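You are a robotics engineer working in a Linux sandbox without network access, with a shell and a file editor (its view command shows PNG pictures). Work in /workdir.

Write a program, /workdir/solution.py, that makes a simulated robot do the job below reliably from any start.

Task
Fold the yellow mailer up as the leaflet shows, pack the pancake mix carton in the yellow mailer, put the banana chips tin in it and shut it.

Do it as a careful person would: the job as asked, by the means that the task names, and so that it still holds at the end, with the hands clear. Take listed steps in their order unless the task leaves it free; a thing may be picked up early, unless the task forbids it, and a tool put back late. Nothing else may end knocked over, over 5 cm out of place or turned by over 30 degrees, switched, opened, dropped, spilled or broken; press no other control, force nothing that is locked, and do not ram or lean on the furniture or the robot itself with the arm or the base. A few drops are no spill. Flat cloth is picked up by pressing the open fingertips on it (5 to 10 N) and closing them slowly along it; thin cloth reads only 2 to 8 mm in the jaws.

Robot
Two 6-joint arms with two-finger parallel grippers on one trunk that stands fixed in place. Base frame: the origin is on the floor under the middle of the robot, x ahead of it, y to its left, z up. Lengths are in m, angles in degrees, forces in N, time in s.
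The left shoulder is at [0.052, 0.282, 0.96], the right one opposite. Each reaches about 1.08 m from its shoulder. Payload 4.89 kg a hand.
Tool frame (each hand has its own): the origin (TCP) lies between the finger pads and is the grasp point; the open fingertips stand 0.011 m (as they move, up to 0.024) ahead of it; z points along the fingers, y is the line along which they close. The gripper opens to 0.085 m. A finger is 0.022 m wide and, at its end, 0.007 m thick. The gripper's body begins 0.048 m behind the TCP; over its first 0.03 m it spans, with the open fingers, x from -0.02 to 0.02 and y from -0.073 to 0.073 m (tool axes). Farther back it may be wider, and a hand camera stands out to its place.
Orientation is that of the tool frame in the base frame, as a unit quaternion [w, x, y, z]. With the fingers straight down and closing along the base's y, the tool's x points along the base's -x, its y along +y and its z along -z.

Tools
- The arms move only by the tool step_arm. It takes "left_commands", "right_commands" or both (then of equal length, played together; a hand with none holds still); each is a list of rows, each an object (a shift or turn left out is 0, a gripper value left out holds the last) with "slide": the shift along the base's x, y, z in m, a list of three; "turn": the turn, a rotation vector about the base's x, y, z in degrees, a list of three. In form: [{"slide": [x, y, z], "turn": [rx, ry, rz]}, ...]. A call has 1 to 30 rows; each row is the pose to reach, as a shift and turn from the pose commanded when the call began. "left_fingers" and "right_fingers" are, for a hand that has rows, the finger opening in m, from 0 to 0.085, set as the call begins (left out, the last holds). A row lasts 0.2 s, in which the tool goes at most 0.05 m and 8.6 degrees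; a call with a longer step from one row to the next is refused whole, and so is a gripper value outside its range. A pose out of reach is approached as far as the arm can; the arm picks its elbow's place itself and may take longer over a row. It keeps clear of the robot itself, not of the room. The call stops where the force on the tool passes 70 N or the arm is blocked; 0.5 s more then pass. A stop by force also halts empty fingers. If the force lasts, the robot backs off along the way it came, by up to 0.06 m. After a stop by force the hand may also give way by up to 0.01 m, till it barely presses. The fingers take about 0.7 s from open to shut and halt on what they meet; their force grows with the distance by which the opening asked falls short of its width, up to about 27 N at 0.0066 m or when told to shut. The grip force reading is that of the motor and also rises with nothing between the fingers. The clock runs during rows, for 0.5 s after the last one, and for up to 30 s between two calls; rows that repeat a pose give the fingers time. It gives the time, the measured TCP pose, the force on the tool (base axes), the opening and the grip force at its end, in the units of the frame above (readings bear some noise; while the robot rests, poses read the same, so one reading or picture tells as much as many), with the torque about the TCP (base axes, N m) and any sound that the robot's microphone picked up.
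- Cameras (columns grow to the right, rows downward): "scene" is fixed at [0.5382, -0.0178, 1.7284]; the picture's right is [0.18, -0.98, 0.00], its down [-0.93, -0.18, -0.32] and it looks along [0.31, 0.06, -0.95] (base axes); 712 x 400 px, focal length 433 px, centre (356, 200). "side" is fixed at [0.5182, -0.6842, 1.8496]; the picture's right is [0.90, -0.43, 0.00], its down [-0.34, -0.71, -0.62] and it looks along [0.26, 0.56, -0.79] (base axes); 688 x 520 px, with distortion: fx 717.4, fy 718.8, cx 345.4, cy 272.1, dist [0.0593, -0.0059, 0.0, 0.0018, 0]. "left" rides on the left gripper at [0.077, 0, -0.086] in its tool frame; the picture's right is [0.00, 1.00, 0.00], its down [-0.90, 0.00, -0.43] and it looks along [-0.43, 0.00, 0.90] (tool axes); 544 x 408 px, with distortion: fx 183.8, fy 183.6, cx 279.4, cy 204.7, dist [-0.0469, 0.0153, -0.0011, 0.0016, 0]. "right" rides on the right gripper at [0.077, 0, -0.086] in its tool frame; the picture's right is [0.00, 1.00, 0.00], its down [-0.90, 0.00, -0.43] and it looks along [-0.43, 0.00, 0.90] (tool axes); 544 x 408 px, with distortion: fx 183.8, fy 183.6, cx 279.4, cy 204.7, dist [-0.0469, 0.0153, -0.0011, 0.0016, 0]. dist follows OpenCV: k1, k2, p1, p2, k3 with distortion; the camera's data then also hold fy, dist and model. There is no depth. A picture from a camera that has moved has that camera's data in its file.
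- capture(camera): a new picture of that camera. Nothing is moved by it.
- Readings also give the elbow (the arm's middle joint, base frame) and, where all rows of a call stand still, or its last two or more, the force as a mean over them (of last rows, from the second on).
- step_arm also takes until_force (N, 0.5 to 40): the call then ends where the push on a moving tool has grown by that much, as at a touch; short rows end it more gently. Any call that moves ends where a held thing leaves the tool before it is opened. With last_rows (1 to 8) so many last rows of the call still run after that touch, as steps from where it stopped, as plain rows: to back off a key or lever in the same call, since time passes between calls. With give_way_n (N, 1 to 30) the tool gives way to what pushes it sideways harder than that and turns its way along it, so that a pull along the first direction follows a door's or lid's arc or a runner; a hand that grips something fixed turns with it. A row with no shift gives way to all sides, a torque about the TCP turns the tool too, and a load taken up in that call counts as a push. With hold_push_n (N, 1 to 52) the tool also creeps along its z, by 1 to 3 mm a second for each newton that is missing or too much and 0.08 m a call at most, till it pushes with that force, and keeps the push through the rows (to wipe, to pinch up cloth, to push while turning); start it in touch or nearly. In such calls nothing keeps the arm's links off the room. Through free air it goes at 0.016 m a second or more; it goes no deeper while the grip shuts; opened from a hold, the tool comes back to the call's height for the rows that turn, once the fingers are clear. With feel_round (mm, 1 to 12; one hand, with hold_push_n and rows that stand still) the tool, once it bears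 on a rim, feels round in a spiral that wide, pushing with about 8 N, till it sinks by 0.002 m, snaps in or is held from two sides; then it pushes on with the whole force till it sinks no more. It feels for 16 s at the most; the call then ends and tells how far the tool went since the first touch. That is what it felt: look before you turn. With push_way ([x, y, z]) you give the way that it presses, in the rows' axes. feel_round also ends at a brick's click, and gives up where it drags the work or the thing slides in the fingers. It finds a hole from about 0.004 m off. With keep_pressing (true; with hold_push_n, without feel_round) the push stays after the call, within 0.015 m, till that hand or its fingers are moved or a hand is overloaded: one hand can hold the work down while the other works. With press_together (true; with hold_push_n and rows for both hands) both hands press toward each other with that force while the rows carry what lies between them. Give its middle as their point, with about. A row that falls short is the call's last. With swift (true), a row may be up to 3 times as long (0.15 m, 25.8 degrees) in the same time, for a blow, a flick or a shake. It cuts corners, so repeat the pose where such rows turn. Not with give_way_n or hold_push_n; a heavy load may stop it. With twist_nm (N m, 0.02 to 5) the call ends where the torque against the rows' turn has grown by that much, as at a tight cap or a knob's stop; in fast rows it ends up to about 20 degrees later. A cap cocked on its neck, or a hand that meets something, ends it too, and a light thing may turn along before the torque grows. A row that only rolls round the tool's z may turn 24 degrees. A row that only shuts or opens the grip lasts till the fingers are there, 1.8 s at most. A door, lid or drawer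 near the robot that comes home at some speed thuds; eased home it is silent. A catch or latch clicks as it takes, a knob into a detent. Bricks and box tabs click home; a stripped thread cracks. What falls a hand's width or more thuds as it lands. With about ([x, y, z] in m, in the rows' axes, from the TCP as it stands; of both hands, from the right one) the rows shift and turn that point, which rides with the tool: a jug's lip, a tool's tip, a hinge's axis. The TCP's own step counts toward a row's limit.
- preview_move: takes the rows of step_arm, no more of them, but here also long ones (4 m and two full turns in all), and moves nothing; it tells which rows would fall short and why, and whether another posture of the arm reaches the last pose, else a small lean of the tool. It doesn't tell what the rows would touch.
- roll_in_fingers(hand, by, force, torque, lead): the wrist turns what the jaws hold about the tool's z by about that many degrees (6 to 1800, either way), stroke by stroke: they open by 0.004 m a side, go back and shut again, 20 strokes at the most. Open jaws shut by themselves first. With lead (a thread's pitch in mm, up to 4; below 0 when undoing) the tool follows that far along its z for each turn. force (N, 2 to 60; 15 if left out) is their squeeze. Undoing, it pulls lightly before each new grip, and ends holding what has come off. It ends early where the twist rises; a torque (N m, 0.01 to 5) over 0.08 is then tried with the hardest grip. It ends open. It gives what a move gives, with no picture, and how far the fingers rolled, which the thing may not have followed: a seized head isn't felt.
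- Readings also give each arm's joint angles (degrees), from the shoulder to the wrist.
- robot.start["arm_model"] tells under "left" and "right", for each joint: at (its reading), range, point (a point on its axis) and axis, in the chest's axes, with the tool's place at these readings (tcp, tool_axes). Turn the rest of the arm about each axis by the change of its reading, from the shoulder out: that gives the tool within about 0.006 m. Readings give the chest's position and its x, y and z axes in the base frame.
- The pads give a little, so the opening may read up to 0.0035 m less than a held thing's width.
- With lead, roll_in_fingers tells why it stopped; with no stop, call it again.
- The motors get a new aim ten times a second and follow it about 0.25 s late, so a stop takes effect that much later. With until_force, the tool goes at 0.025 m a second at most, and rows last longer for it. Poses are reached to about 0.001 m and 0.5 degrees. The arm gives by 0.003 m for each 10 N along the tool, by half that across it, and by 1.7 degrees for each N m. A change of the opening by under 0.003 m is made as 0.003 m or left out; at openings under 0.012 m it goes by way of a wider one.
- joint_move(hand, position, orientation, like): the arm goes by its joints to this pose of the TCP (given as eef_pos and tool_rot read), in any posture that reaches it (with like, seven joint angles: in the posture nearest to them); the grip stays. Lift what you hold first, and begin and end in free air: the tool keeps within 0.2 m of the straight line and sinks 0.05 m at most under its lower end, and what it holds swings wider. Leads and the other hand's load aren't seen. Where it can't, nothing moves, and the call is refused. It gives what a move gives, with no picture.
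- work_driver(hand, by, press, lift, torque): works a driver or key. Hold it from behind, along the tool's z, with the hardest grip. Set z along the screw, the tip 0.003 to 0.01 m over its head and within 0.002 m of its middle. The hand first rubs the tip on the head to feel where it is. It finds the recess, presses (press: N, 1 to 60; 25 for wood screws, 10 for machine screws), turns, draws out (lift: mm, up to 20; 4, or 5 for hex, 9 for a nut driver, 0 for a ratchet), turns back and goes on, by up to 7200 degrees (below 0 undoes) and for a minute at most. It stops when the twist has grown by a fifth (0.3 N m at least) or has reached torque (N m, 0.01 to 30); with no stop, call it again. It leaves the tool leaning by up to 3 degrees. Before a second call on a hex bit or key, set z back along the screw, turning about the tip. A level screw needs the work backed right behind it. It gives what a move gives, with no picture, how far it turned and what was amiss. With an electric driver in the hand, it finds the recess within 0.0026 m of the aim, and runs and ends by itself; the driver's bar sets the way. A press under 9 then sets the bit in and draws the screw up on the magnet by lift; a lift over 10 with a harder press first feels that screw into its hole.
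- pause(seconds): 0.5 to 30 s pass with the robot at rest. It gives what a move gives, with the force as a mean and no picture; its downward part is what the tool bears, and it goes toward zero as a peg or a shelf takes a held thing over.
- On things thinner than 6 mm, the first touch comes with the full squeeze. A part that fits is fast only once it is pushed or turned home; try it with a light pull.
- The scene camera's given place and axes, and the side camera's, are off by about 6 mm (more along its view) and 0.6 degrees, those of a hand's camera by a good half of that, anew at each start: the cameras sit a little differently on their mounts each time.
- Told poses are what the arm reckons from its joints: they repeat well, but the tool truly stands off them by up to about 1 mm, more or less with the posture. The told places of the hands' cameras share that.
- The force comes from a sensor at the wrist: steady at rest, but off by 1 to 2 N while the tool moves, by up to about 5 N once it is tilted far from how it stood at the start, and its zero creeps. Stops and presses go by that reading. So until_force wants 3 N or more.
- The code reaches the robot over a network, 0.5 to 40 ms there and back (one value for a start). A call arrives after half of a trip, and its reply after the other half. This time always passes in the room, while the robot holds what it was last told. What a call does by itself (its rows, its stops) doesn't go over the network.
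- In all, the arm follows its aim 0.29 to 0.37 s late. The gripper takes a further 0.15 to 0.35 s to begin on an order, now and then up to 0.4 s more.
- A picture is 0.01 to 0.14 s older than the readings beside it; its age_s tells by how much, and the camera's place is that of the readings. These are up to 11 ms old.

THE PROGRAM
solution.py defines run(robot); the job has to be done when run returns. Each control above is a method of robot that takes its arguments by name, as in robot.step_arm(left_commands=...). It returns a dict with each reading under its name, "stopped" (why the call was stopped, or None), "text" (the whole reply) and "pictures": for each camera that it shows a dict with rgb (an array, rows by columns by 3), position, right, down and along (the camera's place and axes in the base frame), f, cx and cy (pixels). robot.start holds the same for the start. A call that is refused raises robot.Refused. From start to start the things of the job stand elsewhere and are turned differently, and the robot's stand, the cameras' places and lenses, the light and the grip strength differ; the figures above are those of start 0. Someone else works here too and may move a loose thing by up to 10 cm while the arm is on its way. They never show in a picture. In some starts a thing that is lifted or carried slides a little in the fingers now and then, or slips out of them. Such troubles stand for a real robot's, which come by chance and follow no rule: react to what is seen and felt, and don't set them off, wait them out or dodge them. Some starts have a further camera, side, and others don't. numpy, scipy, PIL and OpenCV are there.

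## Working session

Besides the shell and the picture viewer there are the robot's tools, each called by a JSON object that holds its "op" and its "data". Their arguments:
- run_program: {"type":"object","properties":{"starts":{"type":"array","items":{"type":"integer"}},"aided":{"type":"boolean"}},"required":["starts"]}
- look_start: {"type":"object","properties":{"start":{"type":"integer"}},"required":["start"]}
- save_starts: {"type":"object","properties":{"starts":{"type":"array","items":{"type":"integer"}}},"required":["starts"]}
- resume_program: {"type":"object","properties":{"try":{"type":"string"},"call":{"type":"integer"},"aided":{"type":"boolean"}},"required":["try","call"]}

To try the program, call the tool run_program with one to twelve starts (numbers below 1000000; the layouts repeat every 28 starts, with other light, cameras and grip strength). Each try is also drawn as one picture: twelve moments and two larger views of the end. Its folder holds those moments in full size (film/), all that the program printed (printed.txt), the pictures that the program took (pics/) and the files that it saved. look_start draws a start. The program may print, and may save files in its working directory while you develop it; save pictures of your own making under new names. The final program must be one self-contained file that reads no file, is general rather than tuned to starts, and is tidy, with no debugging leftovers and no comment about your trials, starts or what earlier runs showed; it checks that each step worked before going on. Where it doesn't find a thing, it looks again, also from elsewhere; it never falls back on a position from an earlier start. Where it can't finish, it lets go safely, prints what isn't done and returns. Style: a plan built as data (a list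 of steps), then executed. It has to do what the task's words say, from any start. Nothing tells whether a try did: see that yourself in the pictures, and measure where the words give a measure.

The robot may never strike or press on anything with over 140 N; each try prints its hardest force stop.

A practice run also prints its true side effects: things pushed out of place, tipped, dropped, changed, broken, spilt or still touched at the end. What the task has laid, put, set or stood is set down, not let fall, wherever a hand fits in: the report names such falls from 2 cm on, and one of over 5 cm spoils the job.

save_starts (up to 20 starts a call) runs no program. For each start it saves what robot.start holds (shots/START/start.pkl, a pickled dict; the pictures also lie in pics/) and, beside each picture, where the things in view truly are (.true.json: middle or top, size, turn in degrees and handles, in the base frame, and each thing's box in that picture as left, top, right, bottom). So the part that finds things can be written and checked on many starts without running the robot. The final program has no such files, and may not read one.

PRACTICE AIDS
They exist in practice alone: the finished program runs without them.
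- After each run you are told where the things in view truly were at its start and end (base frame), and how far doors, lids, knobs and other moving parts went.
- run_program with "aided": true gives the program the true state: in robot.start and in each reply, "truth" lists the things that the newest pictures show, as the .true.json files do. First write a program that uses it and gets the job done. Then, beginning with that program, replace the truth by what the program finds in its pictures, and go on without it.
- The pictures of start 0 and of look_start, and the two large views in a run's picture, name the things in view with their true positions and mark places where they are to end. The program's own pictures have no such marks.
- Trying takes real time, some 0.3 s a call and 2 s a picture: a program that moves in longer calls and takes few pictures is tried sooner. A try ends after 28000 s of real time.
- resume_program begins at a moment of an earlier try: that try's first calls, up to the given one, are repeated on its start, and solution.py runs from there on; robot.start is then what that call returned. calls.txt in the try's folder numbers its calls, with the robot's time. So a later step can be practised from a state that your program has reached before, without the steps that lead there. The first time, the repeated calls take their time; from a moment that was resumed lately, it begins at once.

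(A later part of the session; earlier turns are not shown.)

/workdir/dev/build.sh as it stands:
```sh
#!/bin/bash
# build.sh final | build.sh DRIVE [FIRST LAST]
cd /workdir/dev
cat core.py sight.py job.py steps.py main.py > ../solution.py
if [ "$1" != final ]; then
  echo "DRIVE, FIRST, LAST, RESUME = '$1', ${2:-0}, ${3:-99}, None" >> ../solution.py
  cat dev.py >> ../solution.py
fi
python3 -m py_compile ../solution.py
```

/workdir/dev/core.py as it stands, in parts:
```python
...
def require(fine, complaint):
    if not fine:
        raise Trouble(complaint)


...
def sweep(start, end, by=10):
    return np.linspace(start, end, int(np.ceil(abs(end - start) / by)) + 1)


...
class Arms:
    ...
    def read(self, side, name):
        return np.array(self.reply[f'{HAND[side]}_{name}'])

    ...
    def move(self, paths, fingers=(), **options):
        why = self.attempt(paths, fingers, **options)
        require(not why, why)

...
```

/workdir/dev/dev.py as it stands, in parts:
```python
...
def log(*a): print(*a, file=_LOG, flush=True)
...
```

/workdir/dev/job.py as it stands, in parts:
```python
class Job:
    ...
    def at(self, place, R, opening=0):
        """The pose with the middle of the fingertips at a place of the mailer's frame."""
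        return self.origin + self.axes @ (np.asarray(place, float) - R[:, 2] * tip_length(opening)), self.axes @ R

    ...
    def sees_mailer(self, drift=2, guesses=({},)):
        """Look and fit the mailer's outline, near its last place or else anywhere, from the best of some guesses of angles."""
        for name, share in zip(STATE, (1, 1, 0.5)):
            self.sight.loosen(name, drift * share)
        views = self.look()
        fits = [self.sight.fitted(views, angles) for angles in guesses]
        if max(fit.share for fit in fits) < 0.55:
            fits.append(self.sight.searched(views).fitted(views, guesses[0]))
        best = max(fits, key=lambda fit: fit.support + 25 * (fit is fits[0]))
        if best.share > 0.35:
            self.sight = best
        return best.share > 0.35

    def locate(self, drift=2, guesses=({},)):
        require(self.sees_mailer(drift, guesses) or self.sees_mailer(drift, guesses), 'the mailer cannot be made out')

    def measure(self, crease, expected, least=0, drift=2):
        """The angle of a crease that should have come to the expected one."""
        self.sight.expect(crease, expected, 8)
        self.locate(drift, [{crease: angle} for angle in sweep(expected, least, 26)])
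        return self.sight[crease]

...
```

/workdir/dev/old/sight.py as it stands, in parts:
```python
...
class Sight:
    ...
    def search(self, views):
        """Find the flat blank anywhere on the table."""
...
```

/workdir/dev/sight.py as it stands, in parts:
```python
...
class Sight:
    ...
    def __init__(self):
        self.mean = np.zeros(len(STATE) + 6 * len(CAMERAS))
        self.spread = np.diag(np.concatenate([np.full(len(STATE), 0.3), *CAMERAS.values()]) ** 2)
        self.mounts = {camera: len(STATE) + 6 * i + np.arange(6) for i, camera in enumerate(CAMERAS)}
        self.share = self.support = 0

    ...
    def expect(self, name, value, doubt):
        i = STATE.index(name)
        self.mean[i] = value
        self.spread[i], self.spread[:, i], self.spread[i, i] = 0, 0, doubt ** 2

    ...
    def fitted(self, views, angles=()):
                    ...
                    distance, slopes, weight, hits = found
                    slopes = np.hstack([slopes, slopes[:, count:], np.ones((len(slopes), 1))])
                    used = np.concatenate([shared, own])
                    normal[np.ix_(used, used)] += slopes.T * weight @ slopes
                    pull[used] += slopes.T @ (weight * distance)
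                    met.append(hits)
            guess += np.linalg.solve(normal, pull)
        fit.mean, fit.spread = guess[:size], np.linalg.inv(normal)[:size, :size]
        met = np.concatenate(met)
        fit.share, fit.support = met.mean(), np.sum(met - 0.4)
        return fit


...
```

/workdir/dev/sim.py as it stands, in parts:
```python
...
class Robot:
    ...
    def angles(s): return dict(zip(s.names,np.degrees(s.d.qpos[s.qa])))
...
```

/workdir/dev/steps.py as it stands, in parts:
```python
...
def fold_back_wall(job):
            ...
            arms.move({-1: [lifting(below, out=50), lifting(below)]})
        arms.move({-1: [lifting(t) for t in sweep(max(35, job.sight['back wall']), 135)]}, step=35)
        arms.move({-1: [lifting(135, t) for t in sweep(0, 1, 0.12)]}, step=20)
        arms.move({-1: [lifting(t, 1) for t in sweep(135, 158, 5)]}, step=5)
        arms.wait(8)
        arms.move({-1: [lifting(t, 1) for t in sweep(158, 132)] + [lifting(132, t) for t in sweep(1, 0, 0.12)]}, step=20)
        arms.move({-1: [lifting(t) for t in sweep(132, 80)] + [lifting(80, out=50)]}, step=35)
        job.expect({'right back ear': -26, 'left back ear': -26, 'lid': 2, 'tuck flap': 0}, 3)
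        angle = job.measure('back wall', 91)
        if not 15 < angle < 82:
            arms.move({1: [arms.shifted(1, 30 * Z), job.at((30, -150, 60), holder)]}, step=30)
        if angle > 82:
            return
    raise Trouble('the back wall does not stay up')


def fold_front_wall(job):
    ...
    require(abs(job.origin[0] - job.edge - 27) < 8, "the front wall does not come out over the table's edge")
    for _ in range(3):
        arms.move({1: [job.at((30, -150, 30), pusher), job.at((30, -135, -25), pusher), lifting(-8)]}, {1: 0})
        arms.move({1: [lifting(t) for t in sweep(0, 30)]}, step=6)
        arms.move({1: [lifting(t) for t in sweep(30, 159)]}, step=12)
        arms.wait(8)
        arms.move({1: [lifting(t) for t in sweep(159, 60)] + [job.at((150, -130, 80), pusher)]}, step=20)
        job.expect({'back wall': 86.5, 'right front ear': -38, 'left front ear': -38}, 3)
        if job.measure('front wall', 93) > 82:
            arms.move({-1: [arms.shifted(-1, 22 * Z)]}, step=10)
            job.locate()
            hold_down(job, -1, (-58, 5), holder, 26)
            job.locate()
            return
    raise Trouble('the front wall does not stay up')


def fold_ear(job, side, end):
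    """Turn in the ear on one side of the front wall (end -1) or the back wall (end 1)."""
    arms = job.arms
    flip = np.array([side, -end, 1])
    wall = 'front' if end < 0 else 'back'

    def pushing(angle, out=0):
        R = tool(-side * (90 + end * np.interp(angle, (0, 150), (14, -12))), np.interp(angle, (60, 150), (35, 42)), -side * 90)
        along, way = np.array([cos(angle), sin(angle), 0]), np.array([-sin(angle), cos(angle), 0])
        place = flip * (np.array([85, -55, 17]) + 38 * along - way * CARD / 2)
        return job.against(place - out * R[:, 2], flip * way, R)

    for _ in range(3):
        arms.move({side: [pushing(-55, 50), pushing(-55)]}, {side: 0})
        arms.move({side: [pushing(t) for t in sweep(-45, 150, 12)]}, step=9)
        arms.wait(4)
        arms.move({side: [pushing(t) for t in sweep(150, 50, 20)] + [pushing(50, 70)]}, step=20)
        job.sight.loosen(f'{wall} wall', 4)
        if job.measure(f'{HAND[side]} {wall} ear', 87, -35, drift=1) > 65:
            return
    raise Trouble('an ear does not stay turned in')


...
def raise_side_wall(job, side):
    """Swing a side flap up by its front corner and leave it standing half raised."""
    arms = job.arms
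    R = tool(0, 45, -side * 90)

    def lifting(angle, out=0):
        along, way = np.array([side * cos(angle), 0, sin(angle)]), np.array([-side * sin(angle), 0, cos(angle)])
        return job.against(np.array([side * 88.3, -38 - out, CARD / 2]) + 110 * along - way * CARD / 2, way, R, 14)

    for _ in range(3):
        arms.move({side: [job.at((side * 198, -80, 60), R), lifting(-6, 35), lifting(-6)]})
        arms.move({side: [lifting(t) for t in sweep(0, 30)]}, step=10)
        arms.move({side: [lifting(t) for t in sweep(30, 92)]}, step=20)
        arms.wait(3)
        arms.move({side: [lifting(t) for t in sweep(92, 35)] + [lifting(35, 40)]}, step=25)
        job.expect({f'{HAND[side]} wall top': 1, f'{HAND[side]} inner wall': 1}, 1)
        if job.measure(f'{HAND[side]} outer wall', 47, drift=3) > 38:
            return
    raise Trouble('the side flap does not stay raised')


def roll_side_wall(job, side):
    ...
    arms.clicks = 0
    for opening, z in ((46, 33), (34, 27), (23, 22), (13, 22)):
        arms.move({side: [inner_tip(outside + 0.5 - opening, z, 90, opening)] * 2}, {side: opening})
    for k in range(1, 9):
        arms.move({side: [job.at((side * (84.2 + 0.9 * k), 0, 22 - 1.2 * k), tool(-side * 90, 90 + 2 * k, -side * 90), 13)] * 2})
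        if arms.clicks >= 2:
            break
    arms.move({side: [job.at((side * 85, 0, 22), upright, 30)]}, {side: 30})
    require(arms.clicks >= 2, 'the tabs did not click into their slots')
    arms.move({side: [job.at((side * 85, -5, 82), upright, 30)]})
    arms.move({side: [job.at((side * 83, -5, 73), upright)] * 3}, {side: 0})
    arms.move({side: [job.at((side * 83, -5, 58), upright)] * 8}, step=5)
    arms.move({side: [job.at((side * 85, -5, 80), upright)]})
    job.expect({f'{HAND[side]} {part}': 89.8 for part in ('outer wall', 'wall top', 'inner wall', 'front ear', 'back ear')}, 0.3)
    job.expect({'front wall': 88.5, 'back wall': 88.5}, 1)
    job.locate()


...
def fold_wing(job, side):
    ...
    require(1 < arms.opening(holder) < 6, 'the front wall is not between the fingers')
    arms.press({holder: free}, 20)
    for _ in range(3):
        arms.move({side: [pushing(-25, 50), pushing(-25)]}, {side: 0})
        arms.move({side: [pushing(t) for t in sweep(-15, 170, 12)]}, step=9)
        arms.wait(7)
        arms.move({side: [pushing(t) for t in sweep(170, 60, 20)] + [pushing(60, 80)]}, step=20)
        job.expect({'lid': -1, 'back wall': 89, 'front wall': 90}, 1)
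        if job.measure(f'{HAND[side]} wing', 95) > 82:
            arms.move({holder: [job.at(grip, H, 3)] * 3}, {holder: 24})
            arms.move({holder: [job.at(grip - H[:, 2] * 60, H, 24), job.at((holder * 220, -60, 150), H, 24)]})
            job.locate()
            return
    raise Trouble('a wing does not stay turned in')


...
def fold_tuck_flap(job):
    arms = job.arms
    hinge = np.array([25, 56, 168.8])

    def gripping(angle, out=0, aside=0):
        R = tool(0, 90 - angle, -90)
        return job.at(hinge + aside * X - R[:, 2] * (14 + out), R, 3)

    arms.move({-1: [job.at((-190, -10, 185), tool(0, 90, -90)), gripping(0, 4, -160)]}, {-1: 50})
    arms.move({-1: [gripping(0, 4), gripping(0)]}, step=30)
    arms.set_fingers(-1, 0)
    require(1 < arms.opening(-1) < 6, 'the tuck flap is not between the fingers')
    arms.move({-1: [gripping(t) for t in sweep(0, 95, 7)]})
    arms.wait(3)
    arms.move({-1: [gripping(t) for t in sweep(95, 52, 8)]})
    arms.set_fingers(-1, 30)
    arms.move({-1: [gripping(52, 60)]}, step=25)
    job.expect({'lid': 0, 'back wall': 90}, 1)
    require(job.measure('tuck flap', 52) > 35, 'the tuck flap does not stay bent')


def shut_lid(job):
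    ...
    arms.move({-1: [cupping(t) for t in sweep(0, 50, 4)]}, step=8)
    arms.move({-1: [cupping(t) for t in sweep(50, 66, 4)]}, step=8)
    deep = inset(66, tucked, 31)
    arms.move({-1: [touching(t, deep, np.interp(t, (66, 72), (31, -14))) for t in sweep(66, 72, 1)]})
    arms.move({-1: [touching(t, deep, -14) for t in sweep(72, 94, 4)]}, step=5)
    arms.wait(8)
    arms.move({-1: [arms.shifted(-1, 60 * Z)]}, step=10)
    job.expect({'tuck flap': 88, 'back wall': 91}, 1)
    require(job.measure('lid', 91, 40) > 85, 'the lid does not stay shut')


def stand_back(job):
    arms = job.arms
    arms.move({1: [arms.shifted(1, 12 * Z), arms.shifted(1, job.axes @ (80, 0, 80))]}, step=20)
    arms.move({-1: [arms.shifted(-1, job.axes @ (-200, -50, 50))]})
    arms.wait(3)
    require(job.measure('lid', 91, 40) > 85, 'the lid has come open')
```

```bash
cd /workdir/dev; python3 - <<'E'
def sub(f,*pairs):
    s=open(f).read()
    for a,b in pairs:
        assert s.count(a)==1,(f,a,s.count(a))
        s=s.replace(a,b)
    open(f,'w').write(s)
sub('sight.py',("self.share = self.support = 0","self.share = 0"),
("""        met = np.concatenate(met)
        fit.share, fit.support = met.mean(), np.sum(met - 0.4)
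""","""        fit.share = np.concatenate(met).mean()
"""))
sub('job.py',("fit.support + 25 * (fit is fits[0])","fit.share + 0.01 * (fit is fits[0])"),
('''    def measure(self, crease, expected, least=0, drift=2):
        """The angle of a crease that should have come to the expected one."""
        self.sight.expect(crease, expected, 8)
        self.locate(drift, [{crease: angle} for angle in sweep(expected, least, 26)])
''','''    def measure(self, crease, angles, drift=2):
        """The angle of a crease that should have come to the first of these, but may lie near another."""
        self.sight.expect(crease, angles[0], 8)
        self.locate(drift, [{crease: angle} for angle in angles])
'''))
sub('steps.py',("measure('back wall', 91)","measure('back wall', sweep(91, 0, 25))"),
("measure('front wall', 93)","measure('front wall', sweep(93, 0, 25))"),
("ear', 87, -35, drift=1)","ear', (87, -32), drift=1)"),
("outer wall', 47, drift=3)","outer wall', (47, 24, 0), drift=3)"),
("wing', 95)","wing', (95, 0))"),
("measure('tuck flap', 52)","measure('tuck flap', (52, 26, 0))"),
("require(job.measure('lid', 91, 40) > 85, 'the lid does not","require(job.measure('lid', (91, 65, 40)) > 85, 'the lid does not"),
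("require(job.measure('lid', 91, 40) > 85, 'the lid has come","require(job.measure('lid', (91, 65, 40)) > 85, 'the lid has come"),
("""    require(arms.clicks >= 2, 'the tabs did not click into their slots')
""",""),
("""    arms.move({side: [job.at((side * 85, -5, 80), upright)]})
""","""    arms.move({side: [job.at((side * 85, -5, 80), upright)]})
    require(arms.clicks >= 2, 'the tabs did not click into their slots')
"""))
E
cat > sub.py <<'E'
def sub(f,*pairs):
    s=open(f).read()
    for a,b in pairs:
        assert s.count(a)==1,(f,a,s.count(a))
        s=s.replace(a,b)
    open(f,'w').write(s)
E
./build.sh sight; grep -n "LOOK\|FIND" ../runs/019_start25/log.txt | cut -c1-140 | tail -42; sed -n '/===== 22/,$p' ../runs/019_start25/log.txt | cut -c1-140
```

```text
49:LOOK 15 fold_back_wall:14 err [-0.1 -0.5 -0.3]  fit 0.89 0.4s
57:LOOK 16 fold_back_wall:26 err [ 0.3 -0.4 -0.5]  fit 0.90 2.0s
61:LOOK 17 fold_front_wall:12 err [-0.2  1.3 -0.5]  fit 0.93 0.6s
66:LOOK 18 fold_front_wall:20 err [-1.5  0.8 -0.4]  fit 0.72 0.6s
72:LOOK 19 fold_front_wall:29 err [ 0.6  0.5 -0.3]  fit 0.87 2.5s
74:LOOK 20 fold_front_wall:31 err [-0.2 -0.4 -0.1]  fit 0.88 0.6s
78:LOOK 21 fold_front_wall:33 err [0.1 0.3 0.1]  fit 0.87 0.5s
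84:LOOK 22 fold_ear:18 err [-0.3  0.9 -0. ] rfe-6 fit 0.85 2.5s
90:LOOK 23 fold_ear:18 err [-0.8 -0.2 -0.2]  fit 0.88 2.8s
96:LOOK 24 bring_over_edge:6 err [-1.1 -0.1 -0.2] rfe-6 fit 0.86 0.5s
98:LOOK 25 bring_over_edge:13 err [-0.8  0.3 -0.3] rfe-6 fit 0.84 0.5s
105:LOOK 26 raise_side_wall:16 err [-0.4 -0.  -0.1] rfe-7 fit 0.86 1.3s
127:LOOK 27 roll_side_wall:39 err [-0.9 -0.8 -0.4]  fit 0.79 0.6s
135:LOOK 28 change_hands:10 err [ 0.7 -1.6 -0.4]  fit 0.84 0.6s
141:LOOK 29 fold_ear:18 err [ 0.2 -0.7 -0.4]  fit 0.90 2.9s
147:LOOK 30 fold_ear:18 err [ 1.  -1.6 -0.5]  fit 0.90 2.7s
150:LOOK 31 bring_over_edge:6 err [ 0.4 -1.8 -0.7]  fit 0.84 0.5s
157:LOOK 32 raise_side_wall:16 err [-0.8 -1.4 -0.6]  fit 0.88 1.3s
178:LOOK 33 roll_side_wall:39 err [-0.4 -0.6 -0.1]  fit 0.79 0.5s
182:LOOK 34 slide_back:4 err [ 0.1 -0.7 -0.2]  fit 0.82 0.5s
185:LOOK 35 slide_back:7 err [-0.2 -1.5 -0.2]  fit 0.86 0.5s
187:  FIND green 0 (array([840.6, 358.1, 740. ]), 23) true [839. 358. 750.] 23.0 0
189:  FIND green 0 (array([841.8, 359.3, 740. ]), 23) true [839. 358. 750.] 23.0 0
195:LOOK 38 pack:3 err [-0.8 -1.9 -0.1]  fit 0.83 0.4s
200:LOOK 39 pack:3 err [-0.6 -1.3 -0.6]  fit 0.84 0.4s
201:  FIND green 2.9 (array([669.1,  39.4, 742.9]), 89) true [669.  43. 753.] -91.0 0
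204:  FIND red 0 (array([ 792. , -273.5,  740. ]), 90) true [ 793. -275.  749.] -66.0 0
206:  FIND red 0 (array([ 795.4, -275.4,  740. ]), 135) true [ 793. -275.  749.] -66.0 0
212:LOOK 42 pack:3 err [-0.9 -2.3 -0. ]  fit 0.79 0.5s
217:LOOK 43 pack:3 err [-0.1 -2.5 -0.3]  fit 0.83 0.4s
218:  FIND red 22.9 (array([660.8,  40.8, 762.9]), 90) true [658.  41. 772.] -66.0 0
222:LOOK 44 fold_wing:12 err [-0.7 -2.2 -0.3]  fit 0.81 0.4s
231:LOOK 45 fold_wing:24 err [-0.2 -0.6 -0.5]  fit 0.86 2.2s
234:LOOK 46 fold_wing:27 err [-0.3 -0.9  0. ]  fit 0.89 0.5s
237:LOOK 47 fold_wing:12 err [ 0.5 -1.6  0.2]  fit 0.85 0.5s
246:LOOK 48 fold_wing:24 err [ 0.3  0.1 -0.4] lw+8 fit 0.85 2.1s
249:LOOK 49 fold_wing:27 err [-0.8 -0.2  0.2] lw+10 fit 0.83 0.5s
252:LOOK 50 hold_corner:4 err [-1.2  0.3  0.2] lw+10 fit 0.83 0.5s
255:LOOK 51 hold_corner:9 err [-1.   0.2 -0.1] lw+10 fit 0.85 0.5s
265:LOOK 52 fold_tuck_flap:18 err [-1.4  0.4  0.1] lw+10 fit 0.83 1.3s
275:LOOK 53 shut_lid:34 err [-1.6  1.5  0.2] lw+11 fit 0.75 1.3s
280:LOOK 54 stand_back:5 err [-0.1  1.2  0.3] lid-6 lw+11 fit 0.93 1.3s
===== 22 shut_lid () time 474.0 edge 601.0 lane 20.0
  shut_lid:24 |  | 1,0 -0 L1,0,0 R-1,-1,21 w36.1,0.0 
  shut_lid:25 | lid=8 tf=95 | 1,0 -0 L0,0,4 R-2,-1,21 w36.1,0.0 
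  shut_lid:26 | lid=58 tf=112 bw=88 | 1,0 -0 L0,-4,5 R-2,0,20 w36.3,0.0 
  shut_lid:27 | lid=75 tf=110 | 1,0 -0 L-1,-4,5 R-2,0,20 w36.3,0.0 
  shut_lid:29 | lid=70 tf=103 bw=90 | 1,0 -0 L0,0,0 R-2,-1,20 w36.1,0.0 
  shut_lid:30 | lid=92 tf=88 | 1,0 -0 L1,0,3 R-1,-1,20 w36.1,0.0 
  shut_lid:31w |  | 1,0 -0 L1,0,3 R-2,0,21 w36.1,0.0 
  shut_lid:32 |  | 1,0 -0 L1,0,-2 R-1,-1,20 w36.1,0.0 
LOOK 53 shut_lid:34 err [-1.6  1.5  0.2] lw+11 fit 0.75 1.3s
===== 23 stand_back () time 500.7 edge 601.0 lane 20.0
  stand_back:2 |  | 2,-1 -0 L1,0,-2 R-1,-1,0 w36.1,0.0 
  stand_back:3 |  | 2,-1 -0 L1,0,-1 R-1,0,0 w36.1,0.0 
  stand_back:4w |  | 2,-1 -0 L1,0,-1 R-1,-1,0 w36.1,0.0 
LOOK 54 stand_back:5 err [-0.1  1.2  0.3] lid-6 lw+11 fit 0.93 1.3s
```

View /workdir/runs/019_start25/film.png

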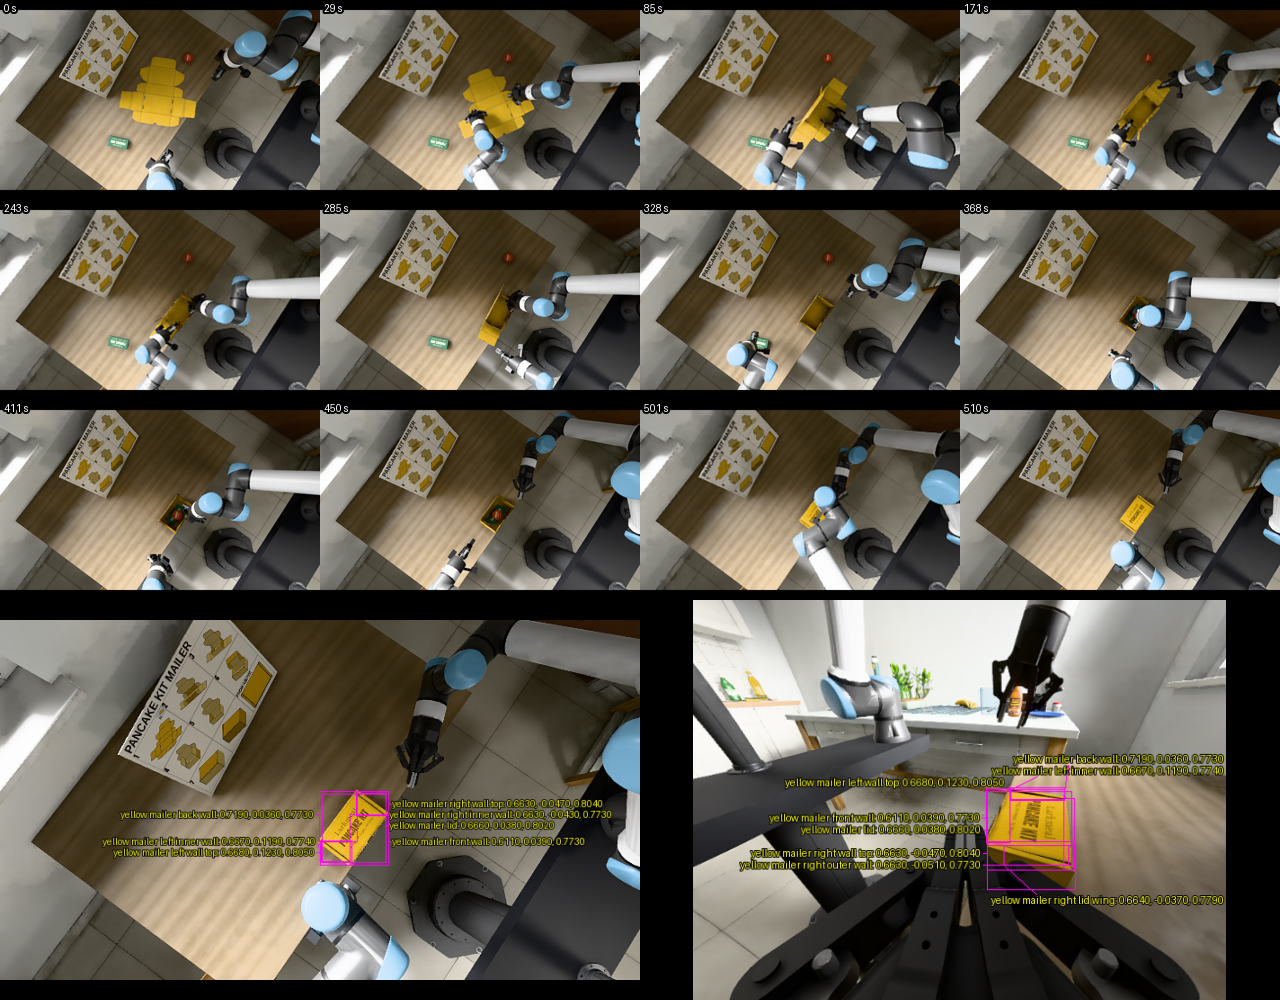

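```bash
cd /workdir/dev; sed -i "s/(91, 65, 40)) > 85/(91, 65, 40)) > 79/" steps.py; ./build.sh sight; cat > sum.sh <<'E'
#!/bin/bash
# sum.sh RUN : short digest of every start of a run
for d in /workdir/runs/$1_start*; do python3 - $d <<'P'
import sys,re,numpy as np
d=sys.argv[1]; L=open(d+'/log.txt').read().split('\n')
E=np.array([[float(x) for x in re.search(r'err \[(.*?)\]',l)[1].split()] for l in L if l.startswith('LOOK') and 'err' in l][4:] or [[0,0,0]])
F=[float(re.search(r'fit (\S+)',l)[1]) for l in L if l.startswith('LOOK')]
st=[l.split()[0] for l in L if 'STOPPED' in l]; S=[l for l in L if l.startswith('=====')]
cnt=lambda t:sum(l.startswith('LOOK') and t in l for l in L)
print(d.split('_')[-1],'steps',len(S),' '.join(S[-1].split()[-4:])[:22],'maxerr',abs(E).max(0),'minfit',min(F),'looks',len(F),'sq',cnt('square_up:25'),'ear',cnt('fold_ear'),'wing',cnt('fold_wing'),'pack',cnt('pack'),'stops',st)
P
done
E
chmod +x sum.sh
```

```text
(no output)
```

{"op": "run_program", "data": {"starts": [0,2,3,5,15,26], "aided": true}}

```text
start 0: the program ran to its end; ended at 541 s after 442 calls; force stops 0; side effects: none; picture: runs/020_start0/film.png
truly, at the start (base frame, m): yellow mailer middle [0.765, -0.038, 0.741], turned -123.0 degrees; pancake mix carton middle [0.88, 0.345, 0.75], turned -152.0 degrees; yellow mailer inside top [0.768, -0.04, 0.743], turned -123.0 degrees; banana chips tin middle [0.862, -0.313, 0.749], turned -83.0 degrees; yellow mailer right inner wall middle [0.661, -0.196, 0.741], turned to 0.0 degrees (shut 90.0, open 0.0); yellow mailer right wall top middle [0.68, -0.167, 0.741], turned to 0.0 degrees (shut 90.0, open 0.0); yellow mailer right outer wall middle [0.699, -0.138, 0.741], turned to -0.0 degrees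 (shut 90.0, open 0.0); yellow mailer right front ear middle [0.635, -0.082, 0.741], turned to -0.0 degrees (shut 90.0, open 0.0); yellow mailer right back ear middle [0.775, -0.175, 0.741], turned to 0.0 degrees (shut 90.0, open 0.0); yellow mailer left front ear middle [0.754, 0.099, 0.741], turned to -0.0 degrees (shut 90.0, open 0.0); yellow mailer right lid wing middle [0.851, -0.215, 0.741], turned to 0.0 degrees (shut 90.0, open 0.0); yellow mailer front wall middle [0.694, 0.009, 0.741], turned to 0.0 degrees (shut 90.0, open 0.0); yellow mailer back wall middle [0.836, -0.085, 0.741], turned to -0.0 degrees (shut 90.0, open 0.0); yellow mailer left inner wall middle [0.869, 0.12, 0.741], turned to 0.0 degrees (shut 90.0, open 0.0); yellow mailer left wall top middle [0.85, 0.091, 0.741], turned to 0.0 degrees (shut 90.0, open 0.0); yellow mailer left outer wall middle [0.831, 0.062, 0.741], turned to -0.0 degrees (shut 90.0, open 0.0)
truly, at the end (base frame, m): yellow mailer right wall top middle [0.719, -0.047, 0.805], turned to 86.8 degrees (shut 90.0, open 0.0); yellow mailer right outer wall middle [0.718, -0.05, 0.773], turned to 89.6 degrees (shut 90.0, open 0.0); yellow mailer right inner wall middle [0.719, -0.043, 0.774], turned to 92.6 degrees (shut 90.0, open 0.0); yellow mailer right lid wing middle [0.72, -0.037, 0.779], turned to 94.4 degrees (shut 90.0, open 0.0); yellow mailer left wall top middle [0.725, 0.123, 0.804], turned to 92.4 degrees (shut 90.0, open 0.0); yellow mailer left outer wall middle [0.725, 0.126, 0.773], turned to 89.6 degrees (shut 90.0, open 0.0); yellow mailer left lid wing middle [0.726, 0.112, 0.779], turned to 97.1 degrees (shut 90.0, open 0.0); yellow mailer left inner wall middle [0.724, 0.119, 0.773], turned to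 86.9 degrees (shut 90.0, open 0.0); yellow mailer lid middle [0.722, 0.038, 0.802], turned to 91.5 degrees (shut 90.0, open 0.0); yellow mailer front wall middle [0.667, 0.04, 0.773], turned to 89.4 degrees (shut 90.0, open 0.0); yellow mailer tuck flap middle [0.67, 0.04, 0.772], turned to 88.1 degrees (shut 90.0, open 0.0); yellow mailer back wall middle [0.775, 0.036, 0.773], turned to 91.0 degrees (shut 90.0, open 0.0)
truly, parts that move: yellow mailer right inner wall turns from 90 (shut) to 0 (open) degrees: 0 at the start, 0 to 105.1 on the way, 92.6 at the end; yellow mailer right wall top turns from 90 (shut) to 0 (open) degrees: 0 at the start, -0.1 to 93.6 on the way, 86.8 at the end; yellow mailer right outer wall turns from 90 (shut) to 0 (open) degrees: -0 at the start, -0 to 90.5 on the way, 89.6 at the end; yellow mailer right front ear turns from 90 (shut) to 0 (open) degrees: -0 at the start, -69.1 to 149.1 on the way, 89.5 at the end; yellow mailer right back ear turns from 90 (shut) to 0 (open) degrees: 0 at the start, -50.4 to 148.9 on the way, 89.5 at the end; yellow mailer left front ear turns from 90 (shut) to 0 (open) degrees: -0 at the start, -69.1 to 151.5 on the way, 89.5 at the end; yellow mailer right lid wing turns from 90 (shut) to 0 (open) degrees: 0 at the start, 0 to 159.4 on the way, 94.4 at the end; yellow mailer front wall turns from 90 (shut) to 0 (open) degrees: 0 at the start, -3 to 158.3 on the way, 89.4 at the end
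The mailer is folded, packed and shut.

start 2: the program ran to its end; ended at 498 s after 428 calls; force stops 0; side effects: none; picture: runs/020_start2/film.png
truly, at the start (base frame, m): yellow mailer middle [0.708, 0.005, 0.741], turned -101.0 degrees; pancake mix carton middle [0.771, 0.337, 0.75], turned 70.0 degrees; yellow mailer inside top [0.712, 0.004, 0.743], turned -101.0 degrees; banana chips tin middle [0.81, -0.309, 0.749], turned -71.0 degrees; yellow mailer left front ear middle [0.646, 0.128, 0.741], turned to -0.0 degrees (shut 90.0, open 0.0); yellow mailer left inner wall middle [0.744, 0.191, 0.741], turned to 0.0 degrees (shut 90.0, open 0.0); yellow mailer left wall top middle [0.738, 0.157, 0.741], turned to 0.0 degrees (shut 90.0, open 0.0); yellow mailer left outer wall middle [0.731, 0.123, 0.741], turned to -0.0 degrees (shut 90.0, open 0.0); yellow mailer front wall middle [0.625, 0.021, 0.741], turned to 0.0 degrees (shut 90.0, open 0.0); yellow mailer left back ear middle [0.812, 0.096, 0.741], turned to 0.0 degrees (shut 90.0, open 0.0)
truly, at the end (base frame, m): yellow mailer right wall top middle [0.667, -0.045, 0.805], turned to 89.4 degrees (shut 90.0, open 0.0); yellow mailer right outer wall middle [0.667, -0.049, 0.773], turned to 89.6 degrees (shut 90.0, open 0.0); yellow mailer right lid wing middle [0.668, -0.035, 0.779], turned to 95.0 degrees (shut 90.0, open 0.0); yellow mailer left wall top middle [0.671, 0.125, 0.804], turned to 94.0 degrees (shut 90.0, open 0.0); yellow mailer left outer wall middle [0.671, 0.128, 0.773], turned to 89.6 degrees (shut 90.0, open 0.0); yellow mailer left lid wing middle [0.672, 0.114, 0.779], turned to 96.7 degrees (shut 90.0, open 0.0); yellow mailer left inner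 wall middle [0.671, 0.121, 0.773], turned to 85.3 degrees (shut 90.0, open 0.0); yellow mailer lid middle [0.669, 0.04, 0.802], turned to 91.4 degrees (shut 90.0, open 0.0); yellow mailer front wall middle [0.615, 0.041, 0.773], turned to 89.3 degrees (shut 90.0, open 0.0); yellow mailer back wall middle [0.722, 0.039, 0.773], turned to 91.1 degrees (shut 90.0, open 0.0)
truly, parts that move: yellow mailer left front ear turns from 90 (shut) to 0 (open) degrees: -0 at the start, -70.5 to 151.2 on the way, 89.5 at the end; yellow mailer left inner wall turns from 90 (shut) to 0 (open) degrees: 0 at the start, 0 to 100.3 on the way, 85.3 at the end; yellow mailer left wall top turns from 90 (shut) to 0 (open) degrees: 0 at the start, 0 to 99.5 on the way, 94 at the end; yellow mailer left outer wall turns from 90 (shut) to 0 (open) degrees: -0 at the start, -0 to 90.5 on the way, 89.6 at the end; yellow mailer front wall turns from 90 (shut) to 0 (open) degrees: 0 at the start, -2.9 to 158.7 on the way, 89.3 at the end; yellow mailer left back ear turns from 90 (shut) to 0 (open) degrees: 0 at the start, -50.2 to 151.2 on the way, 89.5 at the end; yellow mailer right outer wall turns from 90 (shut) to 0 (open) degrees: -0 at the start, -0 to 90.4 on the way, 89.6 at the end; yellow mailer right back ear turns from 90 (shut) to 0 (open) degrees: 0 at the start, -50.2 to 147 on the way, 89.5 at the end
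The mailer is folded, packed and shut.

start 3: the program ran to its end; ended at 500 s after 410 calls; force stops 0; side effects: none; picture: runs/020_start3/film.png
truly, at the start (base frame, m): yellow mailer middle [0.769, -0.078, 0.741], turned -91.0 degrees; pancake mix carton middle [0.85, 0.322, 0.75], turned 67.0 degrees; yellow mailer inside top [0.773, -0.078, 0.743], turned -91.0 degrees; banana chips tin middle [0.883, -0.321, 0.749], turned -85.0 degrees; yellow mailer right inner wall middle [0.766, -0.267, 0.741], turned to 0.0 degrees (shut 90.0, open 0.0); yellow mailer right wall top middle [0.767, -0.232, 0.741], turned to 0.0 degrees (shut 90.0, open 0.0); yellow mailer right front ear middle [0.683, -0.185, 0.741], turned to -0.0 degrees (shut 90.0, open 0.0); yellow mailer right outer wall middle [0.767, -0.198, 0.741], turned to -0.0 degrees (shut 90.0, open 0.0); yellow mailer left front ear middle [0.686, 0.032, 0.741], turned to -0.0 degrees (shut 90.0, open 0.0); yellow mailer left inner wall middle [0.771, 0.111, 0.741], turned to 0.0 degrees (shut 90.0, open 0.0); yellow mailer left wall top middle [0.771, 0.077, 0.741], turned to 0.0 degrees (shut 90.0, open 0.0); yellow mailer right back ear middle [0.851, -0.187, 0.741], turned to 0.0 degrees (shut 90.0, open 0.0); yellow mailer left outer wall middle [0.77, 0.042, 0.741], turned to -0.0 degrees (shut 90.0, open 0.0); yellow mailer front wall middle [0.684, -0.076, 0.741], turned to 0.0 degrees (shut 90.0, open 0.0)
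truly, at the end (base frame, m): yellow mailer middle [0.724, 0.039, 0.741], turned -91.0 degrees; yellow mailer right wall top middle [0.722, -0.046, 0.805], turned to 89.9 degrees (shut 90.0, open 0.0); yellow mailer right outer wall middle [0.722, -0.05, 0.773], turned to 89.6 degrees (shut 90.0, open 0.0); yellow mailer right inner wall middle [0.722, -0.043, 0.774], turned to 89.4 degrees (shut 90.0, open 0.0); yellow mailer right lid wing middle [0.724, -0.036, 0.779], turned to 94.6 degrees (shut 90.0, open 0.0); yellow mailer left wall top middle [0.725, 0.124, 0.804], turned to 91.3 degrees (shut 90.0, open 0.0); yellow mailer left outer wall middle [0.725, 0.127, 0.773], turned to 89.6 degrees (shut 90.0, open 0.0); yellow mailer left lid wing middle [0.726, 0.113, 0.779], turned to 95.8 degrees (shut 90.0, open 0.0); yellow mailer left inner wall middle [0.725, 0.12, 0.773], turned to 88.0 degrees (shut 90.0, open 0.0); yellow mailer lid middle [0.724, 0.039, 0.802], turned to 91.5 degrees (shut 90.0, open 0.0); yellow mailer front wall middle [0.669, 0.04, 0.773], turned to 89.4 degrees (shut 90.0, open 0.0); yellow mailer back wall middle [0.777, 0.038, 0.773], turned to 91.0 degrees (shut 90.0, open 0.0)
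truly, parts that move: yellow mailer right inner wall turns from 90 (shut) to 0 (open) degrees: 0 at the start, 0 to 110 on the way, 89.4 at the end; yellow mailer right wall top turns from 90 (shut) to 0 (open) degrees: 0 at the start, -0.1 to 91.4 on the way, 89.9 at the end; yellow mailer right front ear turns from 90 (shut) to 0 (open) degrees: -0 at the start, -69.4 to 148.6 on the way, 89.5 at the end; yellow mailer right outer wall turns from 90 (shut) to 0 (open) degrees: -0 at the start, -0 to 90.5 on the way, 89.6 at the end; yellow mailer left front ear turns from 90 (shut) to 0 (open) degrees: -0 at the start, -69.4 to 151.1 on the way, 89.5 at the end; yellow mailer left inner wall turns from 90 (shut) to 0 (open) degrees: 0 at the start, 0 to 109.4 on the way, 88 at the end; yellow mailer left wall top turns from 90 (shut) to 0 (open) degrees: 0 at the start, 0 to 99.5 on the way, 91.3 at the end; yellow mailer right back ear turns from 90 (shut) to 0 (open) degrees: 0 at the start, -46.7 to 148.5 on the way, 89.5 at the end
The mailer is folded, packed and shut.

start 5: the program ran to its end; ended at 492 s after 408 calls; force stops 0; side effects: none; picture: runs/020_start5/film.png
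truly, at the start (base frame, m): yellow mailer middle [0.768, 0.118, 0.741], turned -57.0 degrees; pancake mix carton middle [0.772, 0.429, 0.75], turned -24.0 degrees; yellow mailer inside top [0.772, 0.12, 0.743], turned -57.0 degrees; banana chips tin middle [0.77, -0.131, 0.749], turned -92.0 degrees; yellow mailer left inner wall middle [0.665, 0.276, 0.741], turned to 0.0 degrees (shut 90.0, open 0.0); yellow mailer left wall top middle [0.684, 0.248, 0.741], turned to 0.0 degrees (shut 90.0, open 0.0); yellow mailer left outer wall middle [0.703, 0.218, 0.741], turned to -0.0 degrees (shut 90.0, open 0.0); yellow mailer left back ear middle [0.779, 0.255, 0.741], turned to 0.0 degrees (shut 90.0, open 0.0); yellow mailer left lid wing middle [0.856, 0.295, 0.741], turned to 0.0 degrees (shut 90.0, open 0.0); yellow mailer right front ear middle [0.758, -0.019, 0.741], turned to -0.0 degrees (shut 90.0, open 0.0); yellow mailer left front ear middle [0.639, 0.163, 0.741], turned to -0.0 degrees (shut 90.0, open 0.0); yellow mailer front wall middle [0.697, 0.071, 0.741], turned to 0.0 degrees (shut 90.0, open 0.0); yellow mailer right wall top middle [0.853, -0.012, 0.741], turned to 0.0 degrees (shut 90.0, open 0.0); yellow mailer right inner wall middle [0.872, -0.04, 0.741], turned to 0.0 degrees (shut 90.0, open 0.0); yellow mailer right outer wall middle [0.834, 0.018, 0.741], turned to -0.0 degrees (shut 90.0, open 0.0); yellow mailer back wall middle [0.84, 0.165, 0.741], turned to -0.0 degrees (shut 90.0, open 0.0)
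truly, at the end (base frame, m): yellow mailer right wall top middle [0.662, 0.05, 0.804], turned to 93.4 degrees (shut 90.0, open 0.0); yellow mailer right outer wall middle [0.662, 0.047, 0.773], turned to 89.6 degrees (shut 90.0, open 0.0); yellow mailer right inner wall middle [0.662, 0.054, 0.773], turned to 85.9 degrees (shut 90.0, open 0.0); yellow mailer right lid wing middle [0.664, 0.061, 0.779], turned to 96.1 degrees (shut 90.0, open 0.0); yellow mailer left wall top middle [0.665, 0.22, 0.805], turned to 89.3 degrees (shut 90.0, open 0.0); yellow mailer left outer wall middle [0.665, 0.224, 0.773], turned to 89.6 degrees (shut 90.0, open 0.0); yellow mailer left lid wing middle [0.666, 0.21, 0.779], turned to 96.1 degrees (shut 90.0, open 0.0); yellow mailer left inner wall middle [0.665, 0.217, 0.774], turned to 90.1 degrees (shut 90.0, open 0.0); yellow mailer lid middle [0.664, 0.135, 0.802], turned to 91.3 degrees (shut 90.0, open 0.0); yellow mailer front wall middle [0.609, 0.136, 0.773], turned to 89.2 degrees (shut 90.0, open 0.0); yellow mailer back wall middle [0.717, 0.134, 0.773], turned to 91.2 degrees (shut 90.0, open 0.0)
truly, parts that move: yellow mailer left inner wall turns from 90 (shut) to 0 (open) degrees: 0 at the start, 0 to 110 on the way, 90.1 at the end; yellow mailer left wall top turns from 90 (shut) to 0 (open) degrees: 0 at the start, 0 to 99.6 on the way, 89.3 at the end; yellow mailer left outer wall turns from 90 (shut) to 0 (open) degrees: -0 at the start, -0 to 90.4 on the way, 89.6 at the end; yellow mailer left back ear turns from 90 (shut) to 0 (open) degrees: 0 at the start, -48.9 to 150.3 on the way, 89.5 at the end; yellow mailer left lid wing turns from 90 (shut) to 0 (open) degrees: 0 at the start, 0 to 162.1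 on the way, 96.1 at the end; yellow mailer right front ear turns from 90 (shut) to 0 (open) degrees: -0 at the start, -68 to 149.4 on the way, 89.6 at the end; yellow mailer left front ear turns from 90 (shut) to 0 (open) degrees: -0 at the start, -68 to 151.2 on the way, 89.5 at the end; yellow mailer front wall turns from 90 (shut) to 0 (open) degrees: 0 at the start, -3 to 157.9 on the way, 89.2 at the end
The mailer is folded, packed and shut.

start 15: the program ran to its end; ended at 496 s after 406 calls; force stops 0; side effects: none; picture: runs/020_start15/film.png
truly, at the start (base frame, m): yellow mailer middle [0.772, 0.078, 0.741], turned -88.0 degrees; pancake mix carton middle [0.828, 0.435, 0.75], turned 172.0 degrees; yellow mailer inside top [0.776, 0.078, 0.743], turned -88.0 degrees; banana chips tin middle [0.853, -0.259, 0.749], turned -116.0 degrees; yellow mailer left front ear middle [0.685, 0.185, 0.741], turned to -0.0 degrees (shut 90.0, open 0.0); yellow mailer left inner wall middle [0.766, 0.267, 0.741], turned to 0.0 degrees (shut 90.0, open 0.0); yellow mailer left wall top middle [0.767, 0.233, 0.741], turned to 0.0 degrees (shut 90.0, open 0.0); yellow mailer left outer wall middle [0.768, 0.198, 0.741], turned to -0.0 degrees (shut 90.0, open 0.0); yellow mailer front wall middle [0.687, 0.076, 0.741], turned to 0.0 degrees (shut 90.0, open 0.0); yellow mailer left back ear middle [0.853, 0.189, 0.741], turned to 0.0 degrees (shut 90.0, open 0.0)
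truly, at the end (base frame, m): yellow mailer right wall top middle [0.719, -0.044, 0.805], turned to 89.5 degrees (shut 90.0, open 0.0); yellow mailer right outer wall middle [0.719, -0.048, 0.773], turned to 89.6 degrees (shut 90.0, open 0.0); yellow mailer right inner wall middle [0.719, -0.041, 0.774], turned to 89.8 degrees (shut 90.0, open 0.0); yellow mailer right lid wing middle [0.721, -0.034, 0.779], turned to 94.4 degrees (shut 90.0, open 0.0); yellow mailer left wall top middle [0.723, 0.126, 0.805], turned to 89.3 degrees (shut 90.0, open 0.0); yellow mailer left outer wall middle [0.723, 0.129, 0.773], turned to 89.6 degrees (shut 90.0, open 0.0); yellow mailer left lid wing middle [0.724, 0.115, 0.779], turned to 96.0 degrees (shut 90.0, open 0.0); yellow mailer left inner wall middle [0.723, 0.122, 0.774], turned to 90.0 degrees (shut 90.0, open 0.0); yellow mailer lid middle [0.722, 0.041, 0.802], turned to 91.5 degrees (shut 90.0, open 0.0); yellow mailer front wall middle [0.667, 0.042, 0.773], turned to 89.4 degrees (shut 90.0, open 0.0); yellow mailer tuck flap middle [0.67, 0.042, 0.772], turned to 88.1 degrees (shut 90.0, open 0.0); yellow mailer back wall middle [0.775, 0.04, 0.773], turned to 91.0 degrees (shut 90.0, open 0.0)
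truly, parts that move: yellow mailer left front ear turns from 90 (shut) to 0 (open) degrees: -0 at the start, -68.2 to 152.9 on the way, 89.5 at the end; yellow mailer left inner wall turns from 90 (shut) to 0 (open) degrees: 0 at the start, 0 to 110.3 on the way, 90 at the end; yellow mailer left wall top turns from 90 (shut) to 0 (open) degrees: 0 at the start, 0 to 99.5 on the way, 89.3 at the end; yellow mailer left outer wall turns from 90 (shut) to 0 (open) degrees: -0 at the start, -0 to 90.5 on the way, 89.6 at the end; yellow mailer front wall turns from 90 (shut) to 0 (open) degrees: 0 at the start, -2.9 to 158 on the way, 89.4 at the end; yellow mailer left back ear turns from 90 (shut) to 0 (open) degrees: 0 at the start, -50.2 to 149.5 on the way, 89.5 at the end; yellow mailer right outer wall turns from 90 (shut) to 0 (open) degrees: -0 at the start, -0 to 90.4 on the way, 89.6 at the end; yellow mailer right wall top turns from 90 (shut) to 0 (open) degrees: 0 at the start, -0.1 to 91.2 on the way, 89.5 at the end
The mailer is folded, packed and shut.

start 26: the program ran to its end; ended at 492 s after 402 calls; force stops 0; side effects: none; picture: runs/020_start26/film.png
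truly, at the start (base frame, m): yellow mailer middle [0.756, -0.012, 0.741], turned -109.0 degrees; pancake mix carton middle [0.813, 0.29, 0.75], turned 134.0 degrees; yellow mailer inside top [0.76, -0.014, 0.743], turned -109.0 degrees; banana chips tin middle [0.786, -0.297, 0.749], turned -115.0 degrees; yellow mailer right inner wall middle [0.695, -0.191, 0.741], turned to 0.0 degrees (shut 90.0, open 0.0); yellow mailer right wall top middle [0.706, -0.159, 0.741], turned to 0.0 degrees (shut 90.0, open 0.0); yellow mailer right outer wall middle [0.718, -0.126, 0.741], turned to -0.0 degrees (shut 90.0, open 0.0); cutlery drawer middle [0.33, 0.788, 0.738], slid to 0.0 (shut 0.0, open 0.34); yellow mailer right front ear middle [0.642, -0.088, 0.741], turned to -0.0 degrees (shut 90.0, open 0.0); yellow mailer right back ear middle [0.801, -0.142, 0.741], turned to 0.0 degrees (shut 90.0, open 0.0); yellow mailer right lid wing middle [0.885, -0.162, 0.741], turned to 0.0 degrees (shut 90.0, open 0.0); yellow mailer front wall middle [0.675, 0.015, 0.741], turned to 0.0 degrees (shut 90.0, open 0.0); yellow mailer back wall middle [0.837, -0.04, 0.741], turned to -0.0 degrees (shut 90.0, open 0.0)
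truly, at the end (base frame, m): yellow mailer middle [0.675, 0.041, 0.741], turned -93.0 degrees; yellow mailer right wall top middle [0.671, -0.044, 0.804], turned to 93.1 degrees (shut 90.0, open 0.0); yellow mailer right outer wall middle [0.671, -0.048, 0.773], turned to 89.6 degrees (shut 90.0, open 0.0); yellow mailer right lid wing middle [0.673, -0.034, 0.779], turned to 94.9 degrees (shut 90.0, open 0.0); yellow mailer left wall top middle [0.679, 0.126, 0.804], turned to 93.0 degrees (shut 90.0, open 0.0); yellow mailer left outer wall middle [0.679, 0.129, 0.773], turned to 89.6 degrees (shut 90.0, open 0.0); yellow mailer left lid wing middle [0.68, 0.115, 0.779], turned to 97.4 degrees (shut 90.0, open 0.0); yellow mailer left inner wall middle [0.679, 0.122, 0.773], turned to 86.4 degrees (shut 90.0, open 0.0); yellow mailer lid middle [0.676, 0.041, 0.802], turned to 91.5 degrees (shut 90.0, open 0.0); yellow mailer front wall middle [0.621, 0.043, 0.773], turned to 89.4 degrees (shut 90.0, open 0.0); yellow mailer back wall middle [0.728, 0.038, 0.773], turned to 91.0 degrees (shut 90.0, open 0.0)
truly, parts that move: yellow mailer right inner wall turns from 90 (shut) to 0 (open) degrees: 0 at the start, 0 to 109.9 on the way, 86.2 at the end; yellow mailer right wall top turns from 90 (shut) to 0 (open) degrees: 0 at the start, -0.1 to 94.3 on the way, 93.1 at the end; yellow mailer right outer wall turns from 90 (shut) to 0 (open) degrees: -0 at the start, -0 to 90.4 on the way, 89.6 at the end; cutlery drawer slides from 0 (shut) to 340 (open) mm: 0 at the start, 0 to 0 on the way, 0 at the end; yellow mailer right front ear turns from 90 (shut) to 0 (open) degrees: -0 at the start, -72.3 to 148.8 on the way, 89.7 at the end; yellow mailer right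 back ear turns from 90 (shut) to 0 (open) degrees: 0 at the start, -46.5 to 150 on the way, 89.7 at the end; yellow mailer right lid wing turns from 90 (shut) to 0 (open) degrees: 0 at the start, 0 to 160.1 on the way, 94.9 at the end; yellow mailer front wall turns from 90 (shut) to 0 (open) degrees: 0 at the start, -3.2 to 159.3 on the way, 89.4 at the end
The mailer is folded, packed and shut.
```

```bash
cd /workdir/dev; ./sum.sh 020; grep -h "FIND" ../runs/020_start*/log.txt | cut -c1-110 | awk 'NR%3==0'
```

```text
start0 steps 24 edge 652.0 lane 20.0 maxerr [2.3 2.1 0.8] minfit 0.65 looks 49 sq 3 ear 5 wing 6 pack 5 stops ['pack:2']
start15 steps 24 edge 652.0 lane 20.0 maxerr [2.5 2.3 0.7] minfit 0.64 looks 45 sq 2 ear 4 wing 6 pack 4 stops ['fold_back_wall:28', 'roll_side_wall:26']
start2 steps 24 edge 601.0 lane 20.0 maxerr [3.3 1.9 0.7] minfit 0.56 looks 47 sq 2 ear 4 wing 6 pack 5 stops ['roll_side_wall:26', 'pack:2']
start26 steps 24 edge 603.0 lane -2.470 maxerr [2.7 2.9 0.8] minfit 0.58 looks 45 sq 2 ear 4 wing 6 pack 4 stops ['roll_side_wall:26']
start3 steps 24 edge 652.0 lane 20.0 maxerr [1.7 1.6 0.8] minfit 0.46 looks 46 sq 2 ear 4 wing 6 pack 4 stops ['roll_side_wall:26']
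start5 steps 24 edge 601.0 lane 137.0 maxerr [1.9 2.6 0.8] minfit 0.59 looks 45 sq 2 ear 4 wing 6 pack 4 stops ['roll_side_wall:26']
  FIND green 0 (array([880.4, 346.2, 740. ]), 28) true [880. 345. 750.] -152.0 0
  FIND red 0 (array([ 862.5, -314. ,  740. ]), 90) true [ 862. -313.  749.] -83.0 0
  FIND red 0 (array([ 883.2, -251.9,  740. ]), 162) true [ 881. -253.  749.] -82.0 0
  FIND green 0 (array([829.8, 434.2, 740. ]), 172) true [828. 435. 750.] 172.0 0
  FIND green 0 (array([830.9, 432.4, 740. ]), 172) true [828. 435. 750.] 172.0 0
  FIND red 0 (array([ 855.4, -260.4,  740. ]), 135) true [ 853. -259.  749.] -116.0 0
  FIND red 0 (array([ 808.5, -314. ,  740. ]), 90) true [ 810. -309.  749.] -71.0 0
  FIND green 2.9 (array([770.4, 333.2, 742.9]), 70) true [771. 337. 750.] 70.0 0
  FIND green 2.9 (array([669.8,  39.2, 742.9]), 90) true [668.  45. 753.] 89.0 0
  FIND red 22.9 (array([661.5,  37.8, 762.9]), 0) true [659.  40. 772.] -71.0 0
  FIND green 0 (array([814.5, 289.1, 740. ]), 133) true [813. 290. 750.] 134.0 0
  FIND red 0 (array([ 788.6, -298.1,  740. ]), 117) true [ 786. -297.  749.] -115.0 0
  FIND green 0 (array([849.1, 319.8, 740. ]), 67) true [850. 322. 750.] 67.0 0
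  FIND green 0 (array([848.4, 317.3, 740. ]), 67) true [850. 322. 750.] 67.0 0
  FIND red 0 (array([ 887.3, -321.5,  740. ]), 135) true [ 883. -321.  749.] -85.0 0
  FIND red 0 (array([ 773.2, -128. ,  740. ]), 90) true [ 770. -131.  749.] -92.0 0
  FIND green 2.9 (array([668.8, 136.9, 742.9]), 88) true [668. 139. 753.] -91.0 0
  FIND red 22.9 (array([659.6, 138.6, 762.9]), 135) true [657. 138. 772.] -85.0 0
```

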